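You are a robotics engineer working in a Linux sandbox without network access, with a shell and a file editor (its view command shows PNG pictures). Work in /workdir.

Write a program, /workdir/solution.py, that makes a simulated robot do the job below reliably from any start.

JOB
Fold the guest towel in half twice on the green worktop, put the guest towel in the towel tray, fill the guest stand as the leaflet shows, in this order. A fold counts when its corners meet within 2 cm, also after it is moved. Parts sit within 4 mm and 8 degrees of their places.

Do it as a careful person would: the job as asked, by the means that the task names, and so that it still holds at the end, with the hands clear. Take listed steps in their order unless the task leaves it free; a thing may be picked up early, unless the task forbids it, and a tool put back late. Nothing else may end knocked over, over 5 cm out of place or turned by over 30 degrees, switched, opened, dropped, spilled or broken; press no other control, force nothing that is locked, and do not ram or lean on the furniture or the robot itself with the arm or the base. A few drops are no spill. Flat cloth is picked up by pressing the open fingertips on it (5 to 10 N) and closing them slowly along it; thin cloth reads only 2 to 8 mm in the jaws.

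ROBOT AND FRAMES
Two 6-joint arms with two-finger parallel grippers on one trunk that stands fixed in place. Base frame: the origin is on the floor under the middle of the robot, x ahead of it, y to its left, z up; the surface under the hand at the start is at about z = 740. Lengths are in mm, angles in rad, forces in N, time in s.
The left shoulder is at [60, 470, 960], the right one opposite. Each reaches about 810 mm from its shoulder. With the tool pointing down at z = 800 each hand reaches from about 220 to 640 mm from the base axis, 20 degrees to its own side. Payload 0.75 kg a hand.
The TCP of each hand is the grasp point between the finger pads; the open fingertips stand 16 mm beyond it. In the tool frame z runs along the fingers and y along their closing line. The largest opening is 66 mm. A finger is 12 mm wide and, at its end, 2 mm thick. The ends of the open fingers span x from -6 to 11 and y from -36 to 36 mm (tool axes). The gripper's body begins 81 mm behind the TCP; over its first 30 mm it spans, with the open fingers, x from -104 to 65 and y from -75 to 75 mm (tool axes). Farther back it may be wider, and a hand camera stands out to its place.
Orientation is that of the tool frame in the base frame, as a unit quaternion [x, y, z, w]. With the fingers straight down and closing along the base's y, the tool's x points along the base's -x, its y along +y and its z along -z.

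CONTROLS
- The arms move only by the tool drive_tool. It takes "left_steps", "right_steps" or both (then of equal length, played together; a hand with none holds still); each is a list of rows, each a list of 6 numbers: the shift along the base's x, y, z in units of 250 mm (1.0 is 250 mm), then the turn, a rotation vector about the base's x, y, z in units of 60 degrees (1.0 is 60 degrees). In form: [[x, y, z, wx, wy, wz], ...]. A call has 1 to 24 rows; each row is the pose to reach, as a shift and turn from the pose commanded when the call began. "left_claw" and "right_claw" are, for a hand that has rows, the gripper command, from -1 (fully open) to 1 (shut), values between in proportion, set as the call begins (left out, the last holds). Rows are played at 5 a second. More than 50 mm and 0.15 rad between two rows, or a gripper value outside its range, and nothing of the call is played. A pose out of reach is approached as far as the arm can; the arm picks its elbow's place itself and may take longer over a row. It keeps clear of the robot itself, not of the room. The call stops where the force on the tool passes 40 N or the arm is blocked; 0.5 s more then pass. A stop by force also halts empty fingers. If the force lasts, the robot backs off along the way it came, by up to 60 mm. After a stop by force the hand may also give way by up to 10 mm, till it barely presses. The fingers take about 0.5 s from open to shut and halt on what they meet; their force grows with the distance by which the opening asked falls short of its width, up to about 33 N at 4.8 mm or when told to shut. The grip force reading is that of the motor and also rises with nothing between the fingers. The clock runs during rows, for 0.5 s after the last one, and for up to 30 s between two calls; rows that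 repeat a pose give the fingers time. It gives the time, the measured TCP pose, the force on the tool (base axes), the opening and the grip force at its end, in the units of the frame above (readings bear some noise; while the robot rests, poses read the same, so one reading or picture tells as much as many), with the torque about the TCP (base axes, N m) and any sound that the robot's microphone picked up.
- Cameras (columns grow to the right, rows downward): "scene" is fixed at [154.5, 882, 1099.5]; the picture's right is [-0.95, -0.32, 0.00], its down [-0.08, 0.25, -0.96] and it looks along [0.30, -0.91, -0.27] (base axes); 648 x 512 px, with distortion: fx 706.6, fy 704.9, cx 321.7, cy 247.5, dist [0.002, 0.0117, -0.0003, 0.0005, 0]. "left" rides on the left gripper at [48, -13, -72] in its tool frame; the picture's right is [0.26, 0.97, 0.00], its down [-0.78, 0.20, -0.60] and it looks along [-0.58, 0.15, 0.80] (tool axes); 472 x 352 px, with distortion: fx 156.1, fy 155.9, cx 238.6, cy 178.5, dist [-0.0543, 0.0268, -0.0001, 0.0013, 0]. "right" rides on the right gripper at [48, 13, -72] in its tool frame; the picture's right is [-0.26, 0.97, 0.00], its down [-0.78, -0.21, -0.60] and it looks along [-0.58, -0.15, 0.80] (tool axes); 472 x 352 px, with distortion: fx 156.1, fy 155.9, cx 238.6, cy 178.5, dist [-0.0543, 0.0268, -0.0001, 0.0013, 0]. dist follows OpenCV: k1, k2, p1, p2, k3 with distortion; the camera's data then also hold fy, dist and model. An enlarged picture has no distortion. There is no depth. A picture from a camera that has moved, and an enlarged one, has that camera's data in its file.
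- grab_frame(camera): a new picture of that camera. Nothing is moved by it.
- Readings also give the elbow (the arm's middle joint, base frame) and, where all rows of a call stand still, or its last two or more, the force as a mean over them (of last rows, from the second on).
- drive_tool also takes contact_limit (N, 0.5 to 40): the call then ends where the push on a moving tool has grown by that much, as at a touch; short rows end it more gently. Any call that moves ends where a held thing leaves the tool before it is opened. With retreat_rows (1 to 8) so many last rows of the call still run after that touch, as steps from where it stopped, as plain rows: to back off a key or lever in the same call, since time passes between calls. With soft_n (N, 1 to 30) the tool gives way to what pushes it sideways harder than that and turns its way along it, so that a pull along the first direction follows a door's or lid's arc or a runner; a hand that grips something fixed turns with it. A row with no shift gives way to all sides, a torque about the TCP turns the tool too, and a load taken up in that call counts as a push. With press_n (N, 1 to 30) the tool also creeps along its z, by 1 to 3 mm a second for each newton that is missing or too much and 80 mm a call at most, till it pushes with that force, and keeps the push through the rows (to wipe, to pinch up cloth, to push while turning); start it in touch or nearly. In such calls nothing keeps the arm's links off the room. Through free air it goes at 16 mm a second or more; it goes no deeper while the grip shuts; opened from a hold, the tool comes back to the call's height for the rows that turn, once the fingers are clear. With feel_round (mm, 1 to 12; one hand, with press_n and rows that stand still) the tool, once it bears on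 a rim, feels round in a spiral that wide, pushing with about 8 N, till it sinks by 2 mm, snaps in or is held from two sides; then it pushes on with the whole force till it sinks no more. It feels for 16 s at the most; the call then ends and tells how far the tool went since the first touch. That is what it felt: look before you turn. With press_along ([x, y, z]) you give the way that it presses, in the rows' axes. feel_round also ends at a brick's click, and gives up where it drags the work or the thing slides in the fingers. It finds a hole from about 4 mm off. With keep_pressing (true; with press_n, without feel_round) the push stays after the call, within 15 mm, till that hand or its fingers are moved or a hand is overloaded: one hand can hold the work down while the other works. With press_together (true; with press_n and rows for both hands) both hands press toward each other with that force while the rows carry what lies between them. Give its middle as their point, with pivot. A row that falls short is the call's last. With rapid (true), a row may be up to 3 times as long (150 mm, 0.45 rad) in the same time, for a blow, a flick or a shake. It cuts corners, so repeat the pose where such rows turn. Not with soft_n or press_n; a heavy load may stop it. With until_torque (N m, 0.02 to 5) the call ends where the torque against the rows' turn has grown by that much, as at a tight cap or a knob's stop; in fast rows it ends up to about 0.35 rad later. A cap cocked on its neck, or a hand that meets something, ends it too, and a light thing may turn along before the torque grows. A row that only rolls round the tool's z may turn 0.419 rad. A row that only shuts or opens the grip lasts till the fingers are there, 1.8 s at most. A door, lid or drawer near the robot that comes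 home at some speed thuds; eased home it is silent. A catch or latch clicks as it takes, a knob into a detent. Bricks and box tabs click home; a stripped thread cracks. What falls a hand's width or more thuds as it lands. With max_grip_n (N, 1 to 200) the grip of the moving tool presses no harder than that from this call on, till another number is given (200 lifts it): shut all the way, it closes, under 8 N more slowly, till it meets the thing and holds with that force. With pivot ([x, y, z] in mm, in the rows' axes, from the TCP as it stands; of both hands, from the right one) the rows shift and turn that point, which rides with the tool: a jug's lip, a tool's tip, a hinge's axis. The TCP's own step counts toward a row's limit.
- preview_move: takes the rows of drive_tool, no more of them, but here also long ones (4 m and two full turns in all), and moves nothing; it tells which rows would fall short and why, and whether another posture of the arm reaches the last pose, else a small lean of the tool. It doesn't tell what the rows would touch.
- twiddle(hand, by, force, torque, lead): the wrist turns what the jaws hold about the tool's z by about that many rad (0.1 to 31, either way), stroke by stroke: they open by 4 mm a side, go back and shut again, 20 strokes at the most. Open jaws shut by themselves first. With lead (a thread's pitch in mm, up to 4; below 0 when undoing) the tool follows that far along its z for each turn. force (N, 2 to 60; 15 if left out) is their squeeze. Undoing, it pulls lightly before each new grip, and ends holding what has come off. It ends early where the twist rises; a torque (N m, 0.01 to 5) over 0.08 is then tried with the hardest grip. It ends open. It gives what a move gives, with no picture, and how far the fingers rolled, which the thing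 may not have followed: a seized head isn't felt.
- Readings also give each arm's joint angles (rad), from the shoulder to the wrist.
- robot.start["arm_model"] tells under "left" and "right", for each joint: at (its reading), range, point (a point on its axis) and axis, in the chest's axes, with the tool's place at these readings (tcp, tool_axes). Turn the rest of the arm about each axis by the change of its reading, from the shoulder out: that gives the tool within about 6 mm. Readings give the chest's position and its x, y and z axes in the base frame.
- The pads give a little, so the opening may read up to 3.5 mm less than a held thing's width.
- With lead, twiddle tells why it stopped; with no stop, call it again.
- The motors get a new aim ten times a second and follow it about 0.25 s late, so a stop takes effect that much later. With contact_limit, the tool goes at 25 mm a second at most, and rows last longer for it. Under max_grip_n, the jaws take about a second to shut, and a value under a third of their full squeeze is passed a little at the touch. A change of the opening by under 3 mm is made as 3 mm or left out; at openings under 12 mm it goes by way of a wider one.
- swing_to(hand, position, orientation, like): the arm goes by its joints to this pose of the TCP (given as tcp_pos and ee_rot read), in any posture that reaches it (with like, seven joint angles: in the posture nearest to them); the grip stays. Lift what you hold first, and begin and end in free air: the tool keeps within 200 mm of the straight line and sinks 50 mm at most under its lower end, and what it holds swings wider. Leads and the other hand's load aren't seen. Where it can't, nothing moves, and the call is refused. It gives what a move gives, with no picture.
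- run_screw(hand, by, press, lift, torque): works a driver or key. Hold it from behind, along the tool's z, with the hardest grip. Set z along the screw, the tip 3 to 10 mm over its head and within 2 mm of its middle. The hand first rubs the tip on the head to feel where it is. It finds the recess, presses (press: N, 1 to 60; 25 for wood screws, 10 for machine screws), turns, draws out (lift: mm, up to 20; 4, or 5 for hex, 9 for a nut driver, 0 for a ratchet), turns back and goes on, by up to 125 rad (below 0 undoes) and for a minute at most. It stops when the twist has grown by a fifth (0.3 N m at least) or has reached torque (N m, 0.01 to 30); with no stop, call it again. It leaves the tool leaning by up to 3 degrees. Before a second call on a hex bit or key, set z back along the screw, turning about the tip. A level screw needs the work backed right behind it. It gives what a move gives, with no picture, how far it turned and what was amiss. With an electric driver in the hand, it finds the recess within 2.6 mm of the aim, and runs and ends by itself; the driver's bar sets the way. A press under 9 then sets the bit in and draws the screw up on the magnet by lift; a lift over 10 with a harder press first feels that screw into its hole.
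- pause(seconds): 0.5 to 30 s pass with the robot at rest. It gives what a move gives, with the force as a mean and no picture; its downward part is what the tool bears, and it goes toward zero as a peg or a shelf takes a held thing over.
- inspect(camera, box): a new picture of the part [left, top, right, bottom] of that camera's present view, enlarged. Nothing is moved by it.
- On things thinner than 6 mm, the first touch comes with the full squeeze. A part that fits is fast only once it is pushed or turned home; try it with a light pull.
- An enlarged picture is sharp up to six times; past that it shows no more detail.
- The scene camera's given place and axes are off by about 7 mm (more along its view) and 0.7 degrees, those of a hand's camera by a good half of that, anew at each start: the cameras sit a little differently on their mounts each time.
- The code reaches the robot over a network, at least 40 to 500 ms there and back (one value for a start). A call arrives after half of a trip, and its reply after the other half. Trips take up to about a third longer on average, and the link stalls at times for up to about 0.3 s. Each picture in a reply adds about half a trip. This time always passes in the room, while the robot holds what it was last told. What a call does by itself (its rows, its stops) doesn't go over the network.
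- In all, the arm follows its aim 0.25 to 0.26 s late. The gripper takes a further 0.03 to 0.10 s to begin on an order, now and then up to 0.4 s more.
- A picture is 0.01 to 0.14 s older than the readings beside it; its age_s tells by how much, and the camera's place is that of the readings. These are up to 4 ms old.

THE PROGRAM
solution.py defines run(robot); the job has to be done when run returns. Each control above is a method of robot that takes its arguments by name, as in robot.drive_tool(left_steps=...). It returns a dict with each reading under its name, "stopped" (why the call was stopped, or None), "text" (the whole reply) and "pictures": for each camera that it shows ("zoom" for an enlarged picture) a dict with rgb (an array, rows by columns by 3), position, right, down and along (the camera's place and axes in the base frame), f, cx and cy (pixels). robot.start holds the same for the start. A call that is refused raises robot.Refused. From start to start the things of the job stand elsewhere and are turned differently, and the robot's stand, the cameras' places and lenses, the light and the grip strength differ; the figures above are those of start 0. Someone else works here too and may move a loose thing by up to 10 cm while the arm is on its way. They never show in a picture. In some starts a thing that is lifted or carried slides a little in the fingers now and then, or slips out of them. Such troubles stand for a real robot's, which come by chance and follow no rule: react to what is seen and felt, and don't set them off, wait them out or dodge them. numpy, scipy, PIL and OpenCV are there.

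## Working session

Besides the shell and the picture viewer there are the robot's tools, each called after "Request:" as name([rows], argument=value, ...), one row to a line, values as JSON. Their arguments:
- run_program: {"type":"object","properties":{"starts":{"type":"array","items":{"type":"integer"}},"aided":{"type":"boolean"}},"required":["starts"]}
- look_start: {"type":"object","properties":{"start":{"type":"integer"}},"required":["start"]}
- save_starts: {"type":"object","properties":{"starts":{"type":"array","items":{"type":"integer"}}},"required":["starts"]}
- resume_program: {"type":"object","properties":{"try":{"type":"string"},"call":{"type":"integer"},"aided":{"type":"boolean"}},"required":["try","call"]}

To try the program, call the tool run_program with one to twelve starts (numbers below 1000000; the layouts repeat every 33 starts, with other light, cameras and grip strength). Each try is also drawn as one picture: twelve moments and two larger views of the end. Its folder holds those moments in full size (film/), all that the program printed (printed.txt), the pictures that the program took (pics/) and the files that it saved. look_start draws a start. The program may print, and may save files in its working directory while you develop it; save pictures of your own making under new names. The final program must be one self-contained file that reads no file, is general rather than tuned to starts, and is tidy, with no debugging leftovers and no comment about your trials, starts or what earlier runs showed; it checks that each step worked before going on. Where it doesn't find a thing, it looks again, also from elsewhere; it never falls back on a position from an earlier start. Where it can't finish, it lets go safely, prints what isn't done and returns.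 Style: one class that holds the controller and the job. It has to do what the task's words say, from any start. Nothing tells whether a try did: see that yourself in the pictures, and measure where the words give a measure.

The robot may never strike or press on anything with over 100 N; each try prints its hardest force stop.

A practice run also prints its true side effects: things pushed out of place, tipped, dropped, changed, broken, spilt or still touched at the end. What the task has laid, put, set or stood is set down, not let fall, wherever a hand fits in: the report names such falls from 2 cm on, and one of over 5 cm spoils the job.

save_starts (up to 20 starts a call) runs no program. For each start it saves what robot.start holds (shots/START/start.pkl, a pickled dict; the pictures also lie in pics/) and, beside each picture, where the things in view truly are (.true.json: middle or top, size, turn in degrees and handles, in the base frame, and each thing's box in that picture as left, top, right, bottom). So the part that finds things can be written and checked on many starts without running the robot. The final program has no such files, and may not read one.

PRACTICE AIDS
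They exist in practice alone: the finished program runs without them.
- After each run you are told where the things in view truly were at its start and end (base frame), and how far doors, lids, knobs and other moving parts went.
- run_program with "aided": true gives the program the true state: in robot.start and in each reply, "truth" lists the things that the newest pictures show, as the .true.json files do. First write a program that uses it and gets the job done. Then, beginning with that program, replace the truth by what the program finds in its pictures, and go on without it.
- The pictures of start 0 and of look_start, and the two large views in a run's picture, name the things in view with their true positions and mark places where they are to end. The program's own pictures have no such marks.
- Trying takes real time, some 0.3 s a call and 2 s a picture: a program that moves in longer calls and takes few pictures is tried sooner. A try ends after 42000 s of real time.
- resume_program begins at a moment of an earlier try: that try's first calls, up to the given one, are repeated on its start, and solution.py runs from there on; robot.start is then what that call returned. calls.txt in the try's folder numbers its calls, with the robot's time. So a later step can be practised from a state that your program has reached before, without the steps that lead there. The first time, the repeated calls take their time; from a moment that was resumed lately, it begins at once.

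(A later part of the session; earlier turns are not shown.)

View /workdir/view/a.png

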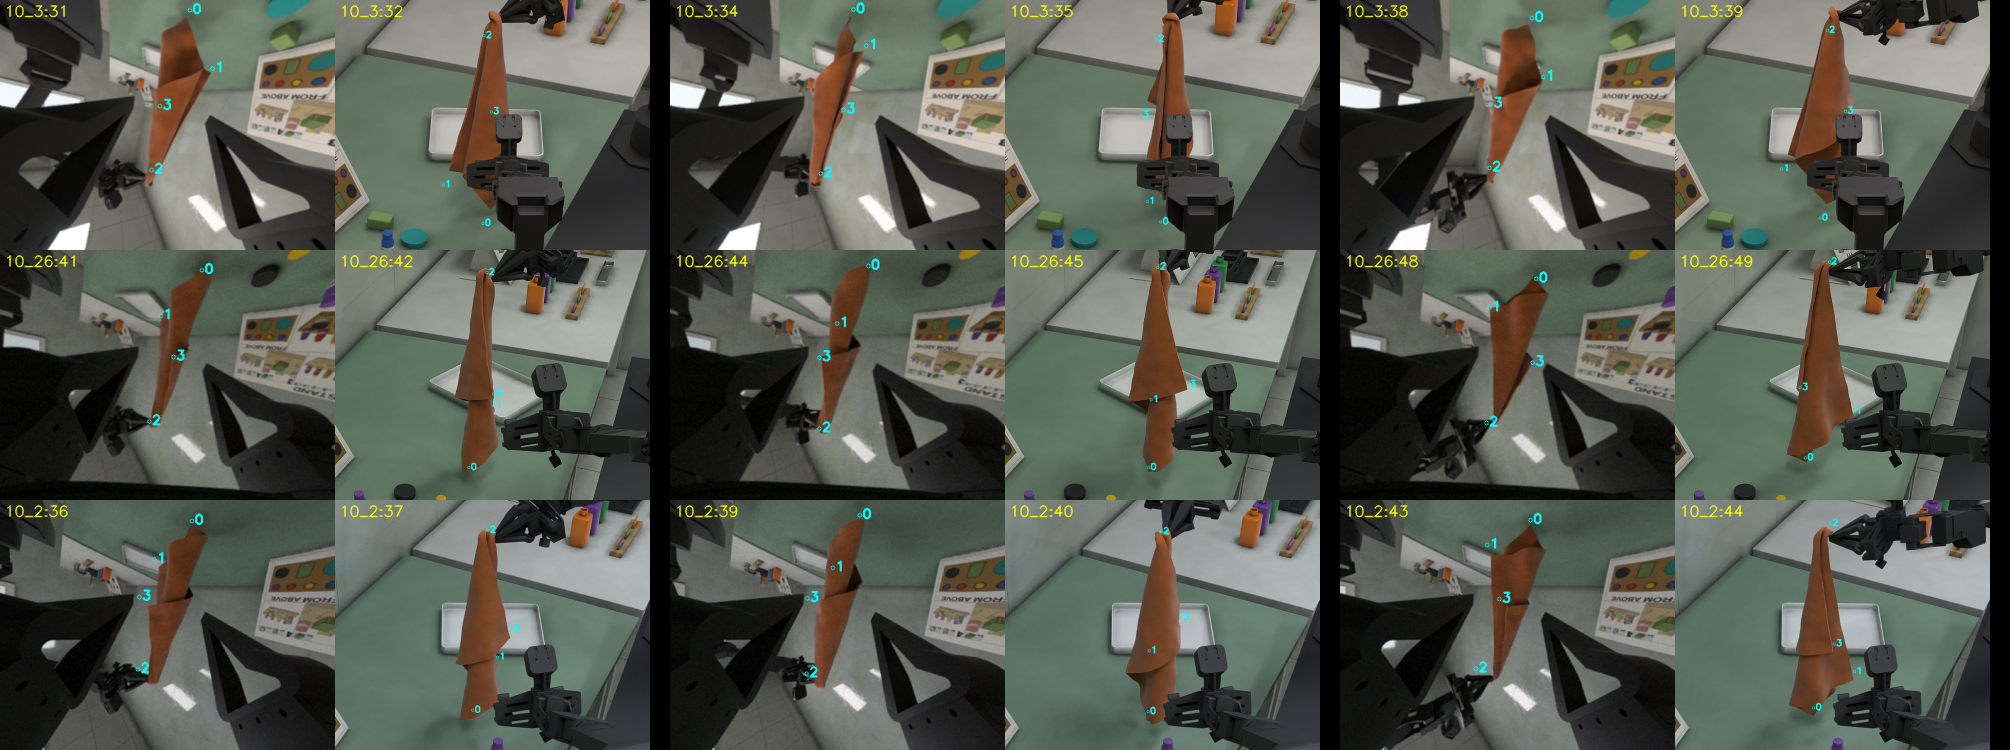

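```bash
cd /workdir && ls && wc -l src/*.py dev/*.py && cat src/00_head.py src/10_motion.py
```

```text
dev
pics
runs
shots
solution.py
src
start0
view
   156 src/00_head.py
   181 src/10_motion.py
   313 src/20_vision.py
    31 src/30_survey.py
    38 dev/c1.py
    29 dev/c2.py
    11 dev/e1.py
    15 dev/e2.py
    17 dev/e3.py
    66 dev/h.py
   681 dev/job.py
    23 dev/kin.py
    84 dev/lib0.py
    16 dev/m.py
    12 dev/mont.py
    52 dev/pnp.py
    24 dev/s1.py
    39 dev/t1.py
    41 dev/t2.py
    41 dev/t3.py
    29 dev/tl.py
    64 dev/u.py
    51 dev/v1.py
    12 dev/v2.py
    17 dev/v3.py
    26 dev/v4.py
    47 dev/v5.py
  2116 total
"""Folds the guest towel twice, lays it in the tray and fills the guest stand."""
from types import SimpleNamespace as Bag

import cv2
import numpy as np
from scipy import ndimage
from scipy.spatial.transform import Rotation

HANDS = ("left", "right")
SIDES = {"left": 1, "right": -1}
UP = np.array([0.0, 0.0, 1.0])
TABLE = 740.0                  # height of the worktop

# The arm
JOINTS = [0, 1, 3, 4, 5, 6]    # the readings that belong to real joints
HAND_LENGTH = 200.0            # wrist to TCP
ARM_REACH = 580.0              # shoulder to wrist, short of the stretched arm
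TIP = 16.0                     # fingertips beyond the TCP
OPEN = 66.0
JOINT_PLAY = np.array([2.5, 18.0, 7.0, 5.0, 3.5, 3.0]) / 1000

# How far the readings may be from the truth. For an arm: joint offsets, sag of shoulder, elbow and wrist,
# shift and turn of the hand, shift of the base. For the scene camera: shift and turn.
ARM_DOUBT = np.r_[.012, .02, .03, .03, .05, .04, .015, .015, .03, 2.5, 1.5, 1.5, .007, .007, .007, 2, 2, 2]
SCENE_DOUBT = np.r_[6, 6, 6, .009, .009, .009]
CAMERA_SLOTS = {"left": np.arange(18), "right": np.arange(18, 36), "scene": np.arange(36, 42)}

# Colours, as stretches of (log red/green, log blue/green) measured from the worktop's green
COLOURS = {
    "green": ((-.04, -.04), (.01, .01)), "pale": ((.14, .17), (.18, -.01)), "lime": ((-.02, -.24), (-.1, -.5)),
    "teal": ((-.35, .14), (-1.1, .14)), "blue": ((-.05, .45), (-.55, .78)), "purple": ((.32, .45), (.6, .85)),
    "red": ((.75, .04), (1.4, -.08)), "orange": ((.56, -.1), (.85, -.6)), "wood": ((.36, -.28), (.55, -.85)),
    "yellow": ((.28, -.6), (.42, -1.8)),
}
LABEL = {name: i for i, name in enumerate([*COLOURS, "dark", "hidden"])}

# The view from above: its corner, its cells and their size
MAP_CORNER, MAP_SHAPE, CELL = np.array([90.0, -900.0]), (400, 840), 2.0

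# Where the left and the right hand look from: place, yaw and tilt
SURVEY = [
    (((410, 370, 980), 0.3, 0.45), ((370, -90, 990), 0.7, 0.35)),
    (((340, 90, 980), -0.7, 0.35), ((440, -400, 980), -0.2, 0.5)),
    (((320, 220, 970), -0.1, 0.0), ((320, -170, 970), 0.2, 0.0)),
]


def unit(v):
    v = np.asarray(v, float)
    return v / (np.linalg.norm(v, axis=-1, keepdims=True) + 1e-12)


def length(v):
    return np.linalg.norm(v, axis=-1)


def turn(rotvec):
    return cv2.Rodrigues(np.asarray(rotvec, float))[0]


def rotvec(matrix):
    return Rotation.from_matrix(matrix).as_rotvec()


def heading(angle):
    return np.array([np.cos(angle), np.sin(angle), 0.0])


def bearing(v):
    return np.arctan2(v[1], v[0])


def wrap(angle, period=2 * np.pi):
    return (angle + period / 2) % period - period / 2


def at(xy, z):
    return np.array([xy[0], xy[1], z], float)


def tool_axes(yaw, tilt=0.0, toward=None):
    """Fingers down, camera facing `yaw`, then leaned by `tilt` toward a heading."""
    toward = yaw if toward is None else toward
    return turn(heading(toward - np.pi / 2) * tilt) @ turn(UP * yaw) @ np.diag([-1.0, 1.0, -1.0])


def ring(z, radius, half=(0, 0), middle=(0, 0)):
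    """A level circle, or with `half` a rectangle with rounded corners."""
    angles = (np.arange(32) + 0.5) * np.pi / 16
    spokes = np.c_[np.cos(angles), np.sin(angles)]
    return np.c_[middle + spokes * radius + np.sign(spokes) * half, np.full(32, float(z))]


def solid(low, high, radius, half=(0, 0), top_radius=None):
    return np.vstack([ring(low, radius, half), ring(high, top_radius or radius, half)])


def project(view, points):
    seen = (points - view.pos) @ view.rot.T
    return seen[..., :2] / np.maximum(seen[..., 2:], 5.0) * view.focal + view.centre


def on_level(view, pixels, z):
    """Where the rays through these pixels meet the height z."""
    flat = (np.asarray(pixels, float) - view.centre) / view.focal
    rays = np.concatenate([flat, np.ones_like(flat[..., :1])], -1) @ view.rot
    return view.pos + rays * (z - view.pos[2]) / np.minimum(rays[..., 2:], -1e-3)


def to_cells(points):
    return (np.asarray(points)[..., :2] - MAP_CORNER) / CELL


def from_cells(cells):
    return np.asarray(cells) * CELL + MAP_CORNER


def sample(image, pixels, smooth=False, outside=0):
    pixels = np.asarray(pixels, np.float32)
    return cv2.remap(image, pixels, None, cv2.INTER_LINEAR if smooth else cv2.INTER_NEAREST,
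                     borderMode=cv2.BORDER_CONSTANT, borderValue=outside)


def paint(shape, outlines):
    """A mask of the convex hulls of these sets of (column, row) points."""
    mask = np.zeros(shape, np.uint8)
    for points in outlines:
        hull = cv2.convexHull(np.round(np.clip(points, -4000, 4000) * 8).astype(np.int32))
        cv2.fillConvexPoly(mask, hull, 1, shift=3)
    return mask > 0


def grow(mask, cells):
    return cv2.distanceTransform((~mask).astype(np.uint8), cv2.DIST_L2, 5) <= cells


def miniature(colour, *blends):
    return dict(colours=[colour], trim=["pale", "dark", *blends], pieces=[solid(1.4, 56, 12.7), solid(56, 74.1, 10.2)])


# The stand's pockets, in its own frame (x to the right, y to the back), and the things on the worktop
POCKETS = [ring(20.4, 13.8, middle=(x, 39.3)) for x in (-78, -26, 26, 78)] + [
    ring(20.4, 25.1, middle=(-68, -27)), ring(20.4, 22.1, middle=(72, -27)), ring(20.4, 3, (14.4, 24.4), (4.3, -27))]
THINGS = {
    "stand": dict(colours=["wood"], pieces=[solid(0.4, 22, 0.5, (103.1, 62.1))], pockets=POCKETS, turns=True),
    "tray": dict(colours=["pale"], pieces=[solid(2.6, 25, 12, (90, 120), 15)], turns=True),
    "blue miniature": miniature("blue", "teal"), "yellow miniature": miniature("yellow", "wood"),
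    "red miniature": miniature("red", "orange"), "purple miniature": miniature("purple"),
    "soap": dict(colours=["lime"], pieces=[solid(1, 27, 2, (13.3, 23.3))], turns=True),
    "tumbler": dict(colours=["pale", "dark"], pieces=[solid(0, 71.6, 23, top_radius=25.6)]),
    "cotton pot": dict(colours=["pale"], trim=["dark"], pieces=[solid(0, 41.7, 20.6, top_radius=21.2)]),
    "tumbler cover": dict(colours=["teal"], pieces=[solid(0, 13.2, 28.2, top_radius=28.6)]),
    "pot lid": dict(colours=["dark"], trim=["pale"], pieces=[solid(0, 13.1, 24.1)]),
}




class Job:
    def __init__(self, robot):
        self.robot = robot
        self.state = robot.start
        self.arms = {hand: self.read_arm(hand) for hand in HANDS}
        self.things = {}
        for i, (name, form) in enumerate(THINGS.items()):
            form = {"trim": [], "pockets": [], "turns": False, **form}
            self.things[name] = Bag(name=name, slots=42 + 3 * i + np.arange(3), base=TABLE, known=False, loose=True,
                                    seen=None, **form)
        # One estimate for the errors of the readings and the places (x, y, turn) of the things
        doubt = np.r_[ARM_DOUBT, ARM_DOUBT, SCENE_DOUBT, np.ones(3 * len(THINGS))]
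        self.estimate, self.spread = np.zeros(len(doubt)), np.diag(doubt ** 2)
        self.green = {}

    # ------------------------------------------------------------------ kinematics

    def read_arm(self, hand):
        model = self.robot.start["arm_model"][hand]
        chest = np.array(self.robot.start["chest position"])
        points = np.array(model["point"])[JOINTS] + chest
        return Bag(zero=np.array(model["at"])[JOINTS], points=points, shoulder=points[1],
                   axes=unit(np.array(model["axis"])[JOINTS]), limits=np.array(model["range"])[JOINTS],
                   tcp=np.array(model["tcp"]) + chest, tool=turn(rotvec(np.array(model["tool_axes"]).T)),
                   lag=np.zeros(6), mount=np.zeros(3), looked_from=None)

    def chain(self, hand, q):
        """Pose of the TCP at these joint angles, and its Jacobian."""
        arm = self.arms[hand]
        rot, shift = np.eye(3), np.zeros(3)
        axes, points = np.empty((6, 3)), np.empty((6, 3))
        for i in range(6):
            axes[i], points[i] = rot @ arm.axes[i], rot @ arm.points[i] + shift
            rot = rot @ turn(arm.axes[i] * (q[i] - arm.zero[i]))
            shift = points[i] - rot @ arm.points[i]
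        tcp = rot @ arm.tcp + shift
        return tcp, rot @ arm.tool, np.vstack([np.cross(axes, tcp - points).T, axes.T])

    def solve(self, hand, pos, rot, q, chain):
        q = np.array(q, float)
        for _ in range(25):
            p, r, jac = chain(hand, q)
            scale = np.array([1, 1, 1, 200, 200, 200.0])
            miss = np.r_[pos - p, rotvec(rot @ r.T)] * scale
            if length(miss) < 0.02:
                break
            jac = jac * scale[:, None]
            step = np.linalg.solve(jac.T @ jac + 25 * np.eye(6), jac.T @ miss)
            q += step * min(1.0, 0.3 / np.abs(step).max())
            q[2] = max(q[2], 0.5)
        return q

    def joints(self, hand):
        """The joint readings, sharpened with the finer reading of the TCP."""
        rot = Rotation.from_quat(self.state[hand + "_ee_rot"]).as_matrix()
        q = np.array(self.state[hand + "_joint angles"])[JOINTS]
        p, r, jac = self.chain(hand, q)
        miss = np.array(self.state[hand + "_tcp_pos"]) - p
        return q + jac[:3].T @ np.linalg.solve(jac[:3] @ jac[:3].T + 400 * np.eye(3), miss)

    @staticmethod
    def error_model(rot, jac):
        """The shift and turn of the hand for each of the arm's errors."""
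        hinges = jac[:, [1, 2, 4]]
        load = (hinges[2] - 100 * np.cross(hinges[3:].T, rot[:, 2])[:, 2]) / [400, 300, 100]
        return np.hstack([jac, hinges * load, np.kron(np.eye(2), rot), np.eye(6)[:, :3]])

    def true_chain(self, hand, q):
        pos, rot, jac = self.chain(hand, q)
        error = self.error_model(rot, jac) @ self.estimate[CAMERA_SLOTS[hand]]
        return pos + error[:3], turn(error[3:]) @ rot, jac

    def pose(self, hand):
        return self.true_chain(hand, self.joints(hand))[:2]

    def width(self, hand):
        return self.state[hand + "_gripper_width"]

    def stretch(self, hand, pos, rot):
        return length(pos - HAND_LENGTH * rot[:, 2] - self.arms[hand].shoulder)

    def outward(self, hand, pos):
        return bearing(pos[:2] - self.arms[hand].shoulder[:2])

    def least_tilt(self, hand, points, yaw, toward=None, most=1.5):
        """The smallest lean with which the hand reaches all these points, or None."""
        for tilt in np.arange(0, most + 0.01, 0.04):
            if self.stretch(hand, np.atleast_2d(points), tool_axes(yaw, tilt, toward)).max() <= ARM_REACH:
                return tilt
        return None

    # ------------------------------------------------------------------ motion

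    def call(self, control, **arguments):
        reply = getattr(self.robot, control)(**arguments)
        if "clock" in reply:
            self.state = reply
        return reply

    def plan_rows(self, paths, pace):
        """Poses along the waypoints, as many for each hand, at most `pace` mm apart."""
        here = {hand: self.pose(hand) for hand in paths}
        rows = {hand: [] for hand in paths}
        for stage in zip(*paths.values()):
            legs = {}
            for hand, (pos, rot) in zip(paths, stage):
                rot = here[hand][1] if rot is None else rot
                legs[hand] = (*here[hand], pos - here[hand][0], rotvec(rot @ here[hand][1].T))
                here[hand] = (pos, rot)
            count = max(max(length(leg[2]) / pace, length(leg[3]) / 0.11) for leg in legs.values())
            count = max(1, int(np.ceil(count - 0.05)))
            for hand, (pos, rot, shift, spin) in legs.items():
                rows[hand] += [(pos + shift * k / count, turn(spin * k / count) @ rot) for k in range(1, count + 1)]
        return rows

    def commands(self, hand, poses):
        """Rows for these poses, each joint led by the slack that its friction eats."""
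        arm = self.arms[hand]
        q = turned_at = self.joints(hand)
        lag = arm.lag.copy()
        base_pos, base_rot, _ = self.chain(hand, q + lag)
        rows, lags = [], []
        for pos, rot in poses:
            q = self.solve(hand, pos, rot, q, self.true_chain)
            play = JOINT_PLAY.copy()
            play[1] *= 0.3 + 0.7 * length((pos - 140 * rot[:, 2] - arm.shoulder)[:2]) / 480
            moved = np.abs(q - turned_at) > 0.0012
            lag = np.where(moved, np.sign(q - turned_at) * play, lag)
            turned_at = np.where(moved, q, turned_at)
            p, r, _ = self.chain(hand, q + lag)
            rows.append(np.r_[(p - base_pos) / 250, rotvec(r @ base_rot.T) / np.radians(60)])
            lags.append(lag)
        return np.array(rows), lags

    def follow(self, paths, pace=30.0, hold=0, grip=None, **options):
        """Moves one or both hands through true poses. Returns why it stopped early, or None."""
        poses = self.plan_rows(paths, pace)
        poses = {hand: rows + rows[-1:] * hold for hand, rows in poses.items()}
        while True:
            planned = {hand: self.commands(hand, rows[:20]) for hand, rows in poses.items()}
            steps = np.stack([np.vstack([np.zeros(6), rows]) for rows, _ in planned.values()])
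            gaps = np.diff(steps, axis=1)
            parts = np.ceil(np.maximum(length(gaps[..., :3]) * 250 / 48, length(gaps[..., 3:]) * np.radians(60) / 0.14)
                            .max(0) + 1e-6).astype(int)
            used = max(1, int((np.cumsum(parts) <= 24).sum()))
            arguments = dict(options)
            for hand, rows in zip(planned, steps):
                rows = [rows[i] + (rows[i + 1] - rows[i]) * (k + 1) / parts[i] for i in range(used) for k in range(parts[i])]
                arguments[hand + "_steps"] = np.round(rows[:24], 5).tolist()
                if grip and hand in grip:
                    arguments[hand + "_claw"] = float(np.clip(1 - 2 * grip[hand] / OPEN, -1, 1))
            stopped = self.call("drive_tool", **arguments)["stopped"]
            for hand in planned:
                self.arms[hand].lag = np.zeros(6) if stopped else planned[hand][1][used - 1]
            poses = {hand: rows[used:] for hand, rows in poses.items()}
            if stopped or not poses[hand]:
                return stopped

    def move(self, hand, *waypoints, rot=None, grip=None, **options):
        return self.follow({hand: [(np.array(p, float), rot) for p in waypoints]},
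                           grip=None if grip is None else {hand: grip}, **options)

    def settle(self, goals, within=1.0, tries=4):
        """Corrects until the hands rest at these poses."""
        for _ in range(tries):
            off = {hand: [goal] for hand, goal in goals.items()
                   if length(goal[0] - self.pose(hand)[0]) > within
                   or length(rotvec(goal[1] @ self.pose(hand)[1].T)) > 0.015 * within}
            if not off:
                return
            self.follow(off, hold=1)

    def stay(self, hands, rows=2, grip=None, **options):
        """A call whose rows stand still: for the fingers, or for pressing."""
        for hand in hands:
            options[hand + "_steps"] = [[0.0] * 6] * rows
            if grip is not None:
                options[hand + "_claw"] = float(np.clip(1 - 2 * grip / OPEN, -1, 1))
        return self.call("drive_tool", **options)
```

```bash
cd /workdir && cat src/20_vision.py src/30_survey.py
```

```text
    # ------------------------------------------------------------------ pictures

    def picture(self, camera, box=None):
        if box is None:
            return self.develop(camera, self.call("grab_frame", camera=camera)["pictures"][camera])
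        return self.develop(camera, self.call("inspect", camera=camera, box=[int(v) for v in box])["pictures"]["zoom"])

    def develop(self, camera, picture):
        """A picture without distortion, its colours named, with what places its camera."""
        focal = np.array([picture["f"], picture.get("fy", picture["f"])])
        view = Bag(camera=camera, focal=focal, centre=np.array([picture["cx"], picture["cy"]]), jitter=np.zeros(6),
                   told_pos=np.array(picture["position"], float), fitted={},
                   told_rot=turn(rotvec(np.array([picture[axis] for axis in ("right", "down", "along")]))))
        rgb = picture["rgb"].astype(np.float32)
        if "dist" in picture:
            matrix = np.array([[focal[0], 0, view.centre[0]], [0, focal[1], view.centre[1]], [0, 0, 1]])
            rgb = cv2.undistort(rgb, matrix, np.array(picture["dist"], float))
        light = np.log(cv2.GaussianBlur(rgb, (0, 0), 0.8) + 3)
        tone = np.dstack([light[..., 0] - light[..., 1], light[..., 2] - light[..., 1], light.mean(2)])
        green = self.worktop_green(view, tone)
        view.tone = tone - green
        view.labels = self.name_colours(view.tone)
        red, mid, blue = np.exp(light - np.r_[green[0], 0, green[1]] - green[2]).astype(np.float32).transpose(2, 0, 1)
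        view.mix = np.dstack([red - mid, blue - mid, (red + mid + blue) / 3])
        view.lever = np.zeros((6, len(self.estimate)))
        if camera in HANDS:
            view.joints = self.joints(camera)
            view.pivot, view.tool, jac = self.chain(camera, view.joints)
            view.told_pos += view.tool @ self.arms[camera].mount
            view.lever[:, CAMERA_SLOTS[camera]] = self.error_model(view.tool, jac)
        else:
            view.pivot = view.told_pos
            view.lever[:, CAMERA_SLOTS[camera]] = np.eye(6)
        return self.aim(view)

    def aim(self, view, estimate=None):
        error = view.lever @ (self.estimate if estimate is None else estimate) + view.jitter
        spin = turn(error[3:])
        view.rot, view.pos = view.told_rot @ spin.T, view.pivot + error[:3] + spin @ (view.told_pos - view.pivot)
        return view

    def worktop_green(self, view, tone):
        """The worktop's tone in this picture. At first it is the commonest one in front of the robot."""
        if view.camera not in self.green:
            told = Bag(pos=view.told_pos, rot=view.told_rot, focal=view.focal, centre=view.centre)
            grid = np.stack(np.meshgrid(np.arange(300, 620, 12.0), np.arange(-400, 400, 12.0), TABLE), -1)[:, :, 0]
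            tones = sample(tone, project(told, grid)).reshape(-1, 3)
            tones = tones[tones[:, 2] > 3.9]
            self.green[view.camera] = tones[(length(tones[:, None, :2] - tones[:, :2]) < 0.04).sum(1).argmax()]
        tones, green = tone[::3, ::3].reshape(-1, 3), self.green[view.camera]
        for reach in (0.7, 0.5, 0.5):
            alike = (np.abs(tones - green) < (0.05, 0.05, reach)).all(1)
            if alike.mean() > 0.04:
                green = np.median(tones[alike], 0)
        return green

    @staticmethod
    def name_colours(tone):
        hue = tone[..., :2]
        gaps = []
        for first, last in np.array(list(COLOURS.values()), np.float32):
            along = np.clip((hue - first) @ (last - first) / ((last - first) ** 2).sum(), 0, 1)
            gaps.append(((hue - first - along[..., None] * (last - first)) ** 2).sum(-1))
        labels = np.argmin(gaps, 0).astype(np.uint8)
        limit = np.select([labels == LABEL["pale"], labels == LABEL["green"]], [-0.42, -0.95], -1.5)
        dark = tone[..., 2] < limit
        labels[dark] = LABEL["dark"]
        patches, _ = ndimage.label(cv2.morphologyEx(dark.astype(np.uint8), cv2.MORPH_OPEN, np.ones((4, 4))))
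        rim = np.unique(np.r_[patches[1], patches[-2], patches[:, 1], patches[:, -2]])
        labels[grow(np.isin(patches, rim[rim > 0]), 1.5)] = LABEL["hidden"]
        return labels

    @staticmethod
    def from_above(view, z=TABLE):
        """The picture's colour labels on the map, as if all lay at height z."""
        ground = np.c_[view.rot[:, :2] * CELL, view.rot @ (at(MAP_CORNER, z) - view.pos)]
        seen = np.indices(MAP_SHAPE).transpose(1, 2, 0) @ ground[:, :2].T + ground[:, 2]
        pixels = seen[..., :2] / np.maximum(seen[..., 2:], 1e-3) * view.focal + view.centre
        return sample(view.labels, np.clip(pixels, -9, 9000), outside=LABEL["hidden"])

    def find_mount(self, hand, sightings):
        """Where the hand's camera really sits, from the fingertips' corners at several openings."""
        rays, offsets = [], []
        for view, opening in sightings:
            rot, pos = view.told_rot @ view.tool, (view.told_pos - view.pivot) @ view.tool
            told = Bag(rot=rot, pos=pos, focal=view.focal, centre=view.centre)
            rows, columns = np.nonzero(grow(view.labels == LABEL["hidden"], 3) & (view.tone[..., 2] < -0.75))
            pixels = np.c_[columns, rows]
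            for side in (-1, 1):
                corner = np.array([6.0, side * (opening / 2 + 0.3), TIP])
                outward = np.array([-0.6 * side, -0.8])
                near = pixels[length(pixels - project(told, corner)) < 0.11 * view.focal[0]]
                if len(near):
                    pixel = near[np.argmax(near @ outward)] + 0.5 * outward
                    ray = unit(np.r_[(pixel - view.centre) / view.focal, 1.0] @ rot)
                    rays.append(np.eye(3) - np.outer(ray, ray))
                    offsets.append(rays[-1] @ (corner - pos))
        shift, trust = np.zeros(3), np.ones(len(rays))
        for scale in (4, 2, 1, 0.7, 0.7):
            shift = np.linalg.solve(np.tensordot(trust, rays, 1) + 0.003 * np.eye(3), trust @ offsets)
            trust = 1 / (1 + (length(rays @ shift - offsets) / scale) ** 2) ** 2
        self.arms[hand].mount += shift
        for view, _ in sightings:
            view.told_pos += view.tool @ shift
        return trust.sum() > 0.55 * 2 * len(sightings)

    # ------------------------------------------------------------------ finding things

    def place_of(self, thing, estimate=None):
        x, y, yaw = (self.estimate if estimate is None else estimate)[thing.slots]
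        return np.array([x, y, thing.base]), turn(UP * yaw)

    def match(self, view, above, thing, guess, yaws):
        """Slides the thing's outline over the map near a guess. Returns its best score and place."""
        def worth(*values):
            table = np.full(len(LABEL), values[0], np.float32)
            for names, value in zip((thing.trim, thing.colours, ["green"], ["hidden"]), values[1:]):
                table[[LABEL[name] for name in names]] = value
            return table

        best = (-1.0, None)
        for yaw in yaws:
            shadows = [to_cells(on_level(view, project(view, at(guess, thing.base) + piece @ turn(UP * yaw).T), TABLE))
                       for piece in thing.pieces]
            low = np.vstack(shadows).min(0).astype(int) - 6
            size = np.vstack(shadows).max(0).astype(int) + 7 - low
            if size.max() > 260:
                break
            inside = paint(size, [(shadow - low)[:, ::-1] for shadow in shadows])
            around = grow(inside, 5) & ~grow(inside, 1)
            slack = 8 + size.max() // 5
            window = sample(above, (np.indices(size + 2 * slack).T + low - slack)[..., ::-1], outside=LABEL["hidden"]).T
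            scores = sum(cv2.matchTemplate(table[window], (mask * share / mask.sum()).astype(np.float32), cv2.TM_CCORR)
                         for table, mask, share in ((worth(-0.3, 0.5, 1, -1, 0), inside, 0.65),
                                                    (worth(0, -0.1, -1, 1, 0), around, 0.35)))
            cell = np.array(np.unravel_index(scores.argmax(), scores.shape))
            if scores.max() > best[0]:
                shrink = 1 - (thing.base + thing.pieces[-1][-1, 2] / 2 - TABLE) / (view.pos[2] - TABLE)
                best = (scores.max(), np.r_[guess[:2] + (cell - slack) * CELL * shrink, yaw])
        return best

    def spot(self, view, above, thing):
        """The best match of a thing among the patches of its colour."""
        mask = np.isin(above, [LABEL[name] for name in thing.colours]).astype(np.uint8)
        mask = cv2.morphologyEx(mask, cv2.MORPH_OPEN, np.ones((3, 3)))
        count, _, stats, middles = cv2.connectedComponentsWithStats(mask)
        points = np.vstack(thing.pieces)
        width, depth, height = np.ptp(points, axis=0)
        best = (-1.0, None)
        for area, middle in zip(stats[1:, 4] * CELL ** 2, from_cells(middles[1:, ::-1])):
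            rise = (thing.base + height / 2 - TABLE) / (view.pos[2] - TABLE)
            slope = length(middle - view.pos[:2]) / (view.pos[2] - TABLE)
            expected = (width * depth + width * height * slope) / (1 - rise) ** 2
            if rise > 0.7 or slope > 3.5 or not 0.15 < area / expected < 2.5:
                continue
            guess = middle + (view.pos[:2] - middle) * rise
            found = self.match(view, above, thing, guess, np.arange(-np.pi, 0, 0.2) if thing.turns else [0.0])
            if found[0] > 0.3:
                yaws = found[1][2] + np.arange(-0.12, 0.13, 0.04) if thing.turns else [0.0]
                best = max(best, self.match(view, above, thing, found[1], yaws), key=lambda pair: pair[0])
        return best

    def edges(self, view, thing, pos, rot, reach, cover=None):
        """Searches across the thing's outline for its edges in the picture.

        Returns the outline's points in the thing's frame, their normals in the picture, the pixels of their
        edges, which of them are rims of pockets, and the share of the visible outline that was found.
        """
        hulls = [project(view, pos + piece @ rot.T) for piece in thing.pieces]
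        points, normals, pocket = [], [], []
        for i, piece in enumerate(thing.pieces + thing.pockets):
            pixels = project(view, pos + piece @ rot.T)
            order = cv2.convexHull(pixels.astype(np.float32), returnPoints=False)[:, 0]
            order = np.r_[order, order[0]]
            sides = np.diff(pixels[order], axis=0)
            way = np.r_[0, np.cumsum(length(sides) + 1e-9)]
            stops = np.linspace(0, way[-1], int(np.clip(way[-1] / 3, 12, 40 if i else 90)), endpoint=False)
            local = np.stack([np.interp(stops, way, column) for column in piece[order].T], 1)
            outward = unit(sides[np.searchsorted(way, stops, "right") - 1] @ [[0, -1], [1, 0]])
            if i < len(hulls) > 1:
                beside = project(view, pos + local @ rot.T) + outward
                clear = ~sample(paint(view.labels.shape, hulls[:i] + hulls[i + 1:]).astype(np.uint8), beside[None])[0]\
                    .astype(bool)
                local, outward = local[clear], outward[clear]
            points.append(local), normals.append(outward), pocket.append(np.full(len(local), i >= len(hulls)))
        points, normals, pocket = np.vstack(points), np.vstack(normals), np.concatenate(pocket)
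        pixels = project(view, pos + points @ rot.T)
        steps = np.arange(-reach - 3, reach + 3.1, 0.5)
        lines = pixels[:, None] + steps[:, None] * normals[:, None]
        mix, labels = sample(view.mix, lines, True), sample(view.labels, lines, outside=LABEL["hidden"])
        blocked = labels == LABEL["hidden"]
        if cover is not None:
            blocked |= sample(cover.astype(np.uint8), lines) > 0
        own = np.isin(labels, [LABEL[name] for name in thing.colours + thing.trim])
        change = (mix[:, 8:-4] - mix[:, 4:-8]) / (mix[..., 2].mean(1) + 0.05)[:, None, None]
        strength = np.where(pocket[:, None], 0.6 * change[..., 2], length(change * [1, 1, 0.35]))
        free = ~(blocked[:, :-12] | blocked[:, 6:-6] | blocked[:, 12:])
        fitting = own[:, 1:-11] & (own[:, 11:-1] == pocket[:, None]) & free
        peaks = (strength == ndimage.maximum_filter1d(strength, 3, axis=1)) & fitting
        peaks[:, [0, -1]] = False
        best = (strength * peaks * (1 - 0.5 * (steps[6:-6] / reach) ** 2)).argmax(1).clip(1, len(steps) - 14)
        before, peak, after = (strength[np.arange(len(best)), best + k] for k in (-1, 0, 1))
        found = peaks[np.arange(len(best)), best] & (peak > 0.045)
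        offset = steps[6:-6][best] + 0.25 * (after - before) / np.maximum(2 * peak - before - after, 1e-6)
        return Bag(points=points[found], normals=normals[found], pocket=pocket[found],
                   pixels=(pixels + offset[:, None] * normals)[found],
                   share=found.sum() / max(free[:, len(steps) // 2 - 6].sum(), 1), count=len(found))

    @staticmethod
    def edge_misses(view, edges, pos, rot):
        """How far the edges lie outside the outline in mm, and how that falls as its points shift."""
        points = pos + edges.points @ rot.T
        seen = (points - view.pos) @ view.rot.T
        scale = np.maximum(seen[:, 2], 5.0) / view.focal[0]
        misses = ((edges.pixels - project(view, points)) * edges.normals).sum(1) * scale
        slopes = np.c_[edges.normals, -(edges.normals * seen[:, :2]).sum(1) / np.maximum(seen[:, 2], 5.0)] @ view.rot
        return points, misses, slopes, np.hypot(0.35 * scale, 0.25)

    def study(self, view, search=()):
        """Fits the things' outlines in a picture, and so corrects their places and the camera's."""
        above = self.from_above(self.aim(view))
        size = len(self.estimate)
        prior = np.r_[self.estimate, np.zeros(6)]
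        spread = np.zeros((size + 6, size + 6))
        spread[:size, :size] = self.spread
        spread[size:, size:] = np.diag(np.square([.3, .3, .3, .001, .001, .001])) * (view.camera in HANDS or 0.01)
        if view.camera in HANDS:
            arm, joints = self.arms[view.camera], CAMERA_SLOTS[view.camera][:6]
            if arm.looked_from is not None:
                spread[joints, joints] += 0.003 ** 2 * min(length(view.joints - arm.looked_from), 1.5)
            arm.looked_from = view.joints
        spotted = self.spot_all(view, above, search)
        for name, place in spotted.items():
            thing = self.things[name]
            if not thing.known:
                prior[thing.slots] = place
                spread[thing.slots], spread[:, thing.slots] = 0, 0
                spread[thing.slots, thing.slots] = 50 ** 2, 50 ** 2, 0.3 ** 2
            elif thing.turns:
                place[2] = prior[thing.slots[2]] + wrap(place[2] - prior[thing.slots[2]], np.pi)
        things = [thing for thing in self.things.values() if thing.name in spotted or thing.known]
        state, jumps = prior.copy(), {name: 20.0 for name in spotted}
        for stage, reach in enumerate((3.5, 3.0, 2.0, 1.5)):
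            places = {thing.name: self.place_of(thing, state) for thing in things}
            if stage == 0:
                places.update({name: (at(p, self.things[name].base), turn(UP * p[2])) for name, p in spotted.items()})
            found = self.all_edges(view, [t for t in things if stage > 1 or t.name in spotted], places, reach)
            for k in range(6 if stage == 0 else 3):
                state, after = self.adjust(view, found, state, prior, spread, jumps, 0 if stage + k < 4 else 1)
        self.estimate, self.spread = state[:size], after[:size, :size]
        for name, edges in found.items():
            view.fitted[name] = edges
            if edges.fit > 0.5 and len(edges.points) > 0.25 * edges.count:
                self.things[name].known, self.things[name].seen = True, self.state["clock"]
        return view

    def spot_all(self, view, above, names):
        spotted = {}
        matches = {name: self.spot(view, above, self.things[name]) for name in names}
        for name, (score, place) in sorted(matches.items(), key=lambda item: -item[1][0]):
            thing = self.things[name]
            near = thing.known and place is not None and length(place[:2] - self.estimate[thing.slots[:2]]) < 45
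            if score > (0.5 if near else 0.75 if thing.known else 0.66) and all(length(place[:2] - p[:2]) > 22 for p in spotted.values()):
                spotted[name] = place
        return spotted

    def all_edges(self, view, things, places, reach):
        shadows = {name: [project(view, pos + piece @ rot.T) for piece in self.things[name].pieces]
                   for name, (pos, rot) in places.items() if (pos - view.pos) @ view.rot[2] > 60}
        found = {}
        for thing in things:
            if thing.name in shadows:
                pos, rot = places[thing.name]
                cover = paint(view.labels.shape, [shadow for name in shadows for shadow in shadows[name]
                                                  if name not in (thing.name, "stand", "tray")])
                pixel = view.focal[0] / length(pos - view.pos)
                edges = self.edges(view, thing, pos, rot, np.ceil(reach * np.clip(1.6 * pixel, 1, 3)), cover)
                if len(edges.points) >= 8 and edges.share > 0.4:
                    found[thing.name] = edges
        return found

    def adjust(self, view, found, state, prior, spread, jumps, strict):
        """One Gauss-Newton step. A thing that disagrees with the rest is taken to have been moved."""
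        size = len(self.estimate)
        spread, lever = spread.copy(), np.c_[view.lever, np.eye(6)]
        information, pull = np.zeros_like(spread), np.zeros(size + 6)
        for name, edges in found.items():
            thing = self.things[name]
            pos, rot = self.place_of(thing, state)
            points, misses, slopes, noise = self.edge_misses(view, edges, pos, rot)
            rows = -np.c_[slopes, np.cross(points - view.pivot - lever[:3] @ state, slopes)] @ lever
            rows[:, thing.slots] = np.c_[slopes[:, :2], np.cross(points - pos, slopes)[:, 2] * thing.turns]
            swell = np.c_[edges.pocket, ~edges.pocket] * noise[:, None]
            weights = min(1.0, (60 if thing.pockets else 14) / len(misses)) / noise ** 2
            if strict:
                close = 1 / (1 + ((misses - np.median(misses)) / noise / 2) ** 2) ** 2
                edges.fit, edges.misses = edges.share * (close > 0.25).mean(), misses
                weights = weights * close
            weights = np.diag(weights) - (weights[:, None] * swell) @ np.linalg.solve(
                swell.T @ (weights[:, None] * swell) + np.eye(2) / 2, swell.T * weights)
            information += rows.T @ weights @ rows
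            pull += rows.T @ weights @ (misses + rows @ (state - prior))
            spread[thing.slots, thing.slots] += jumps.setdefault(name, 2.0) ** 2 * np.array([1, 1, 4e-4])
        gain = np.linalg.inv(np.eye(size + 6) + information @ spread)
        force = gain @ pull
        for name in found:
            jumps[name] = max(0.3 * jumps[name] ** 2 * length(force[self.things[name].slots] * [1, 1, 0.02]), 0.05)
        state = prior + spread @ force
        view.jitter = state[size:]
        self.aim(view, state[:size])
        after = spread @ gain
        return state, (after + after.T) / 2

    # ------------------------------------------------------------------ looking round

    def look_from(self, poses, search=THINGS):
        self.follow({hand: [(np.array(pos, float), tool_axes(*angles))] for hand, (pos, *angles) in poses.items()},
                    pace=45, hold=2, grip=dict.fromkeys(poses, OPEN))
        return [self.study(self.picture(hand), search) for hand in poses]

    def calibrate_fingers(self):
        first = [self.develop(camera, picture) for camera, picture in self.robot.start["pictures"].items()]
        for attempt in range(3):
            sightings = {hand: [] for hand in HANDS}
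            for opening in (OPEN, 16):
                if abs(self.width("left") - opening) > 3:
                    self.stay(HANDS, 2, grip=opening)
                for hand in HANDS:
                    x, y = next(view.centre for view in first if view.camera == hand)
                    sightings[hand].append((self.picture(hand, (x - 82, y - 68, x + 76, y + 50)), self.width(hand)))
            if all([self.find_mount(hand, sightings[hand]) for hand in HANDS]):
                return
            self.follow({hand: [(self.pose(hand)[0] + [35, 0, 10], None)] for hand in HANDS}, hold=2)

    def survey(self):
        """Looks over the worktop from several sides, which also calibrates the arms."""
        self.calibrate_fingers()
        self.follow({hand: [(np.array([250, 420 * side, 1020.0]), tool_axes(0, 0.1))] for hand, side in SIDES.items()},
                    pace=45, hold=2, grip=dict.fromkeys(HANDS, OPEN))
        views = [self.study(self.picture(camera), THINGS) for camera in ("scene", *HANDS)]
        for left, right in SURVEY:
            views += self.look_from({"left": left, "right": right})
        return views
```

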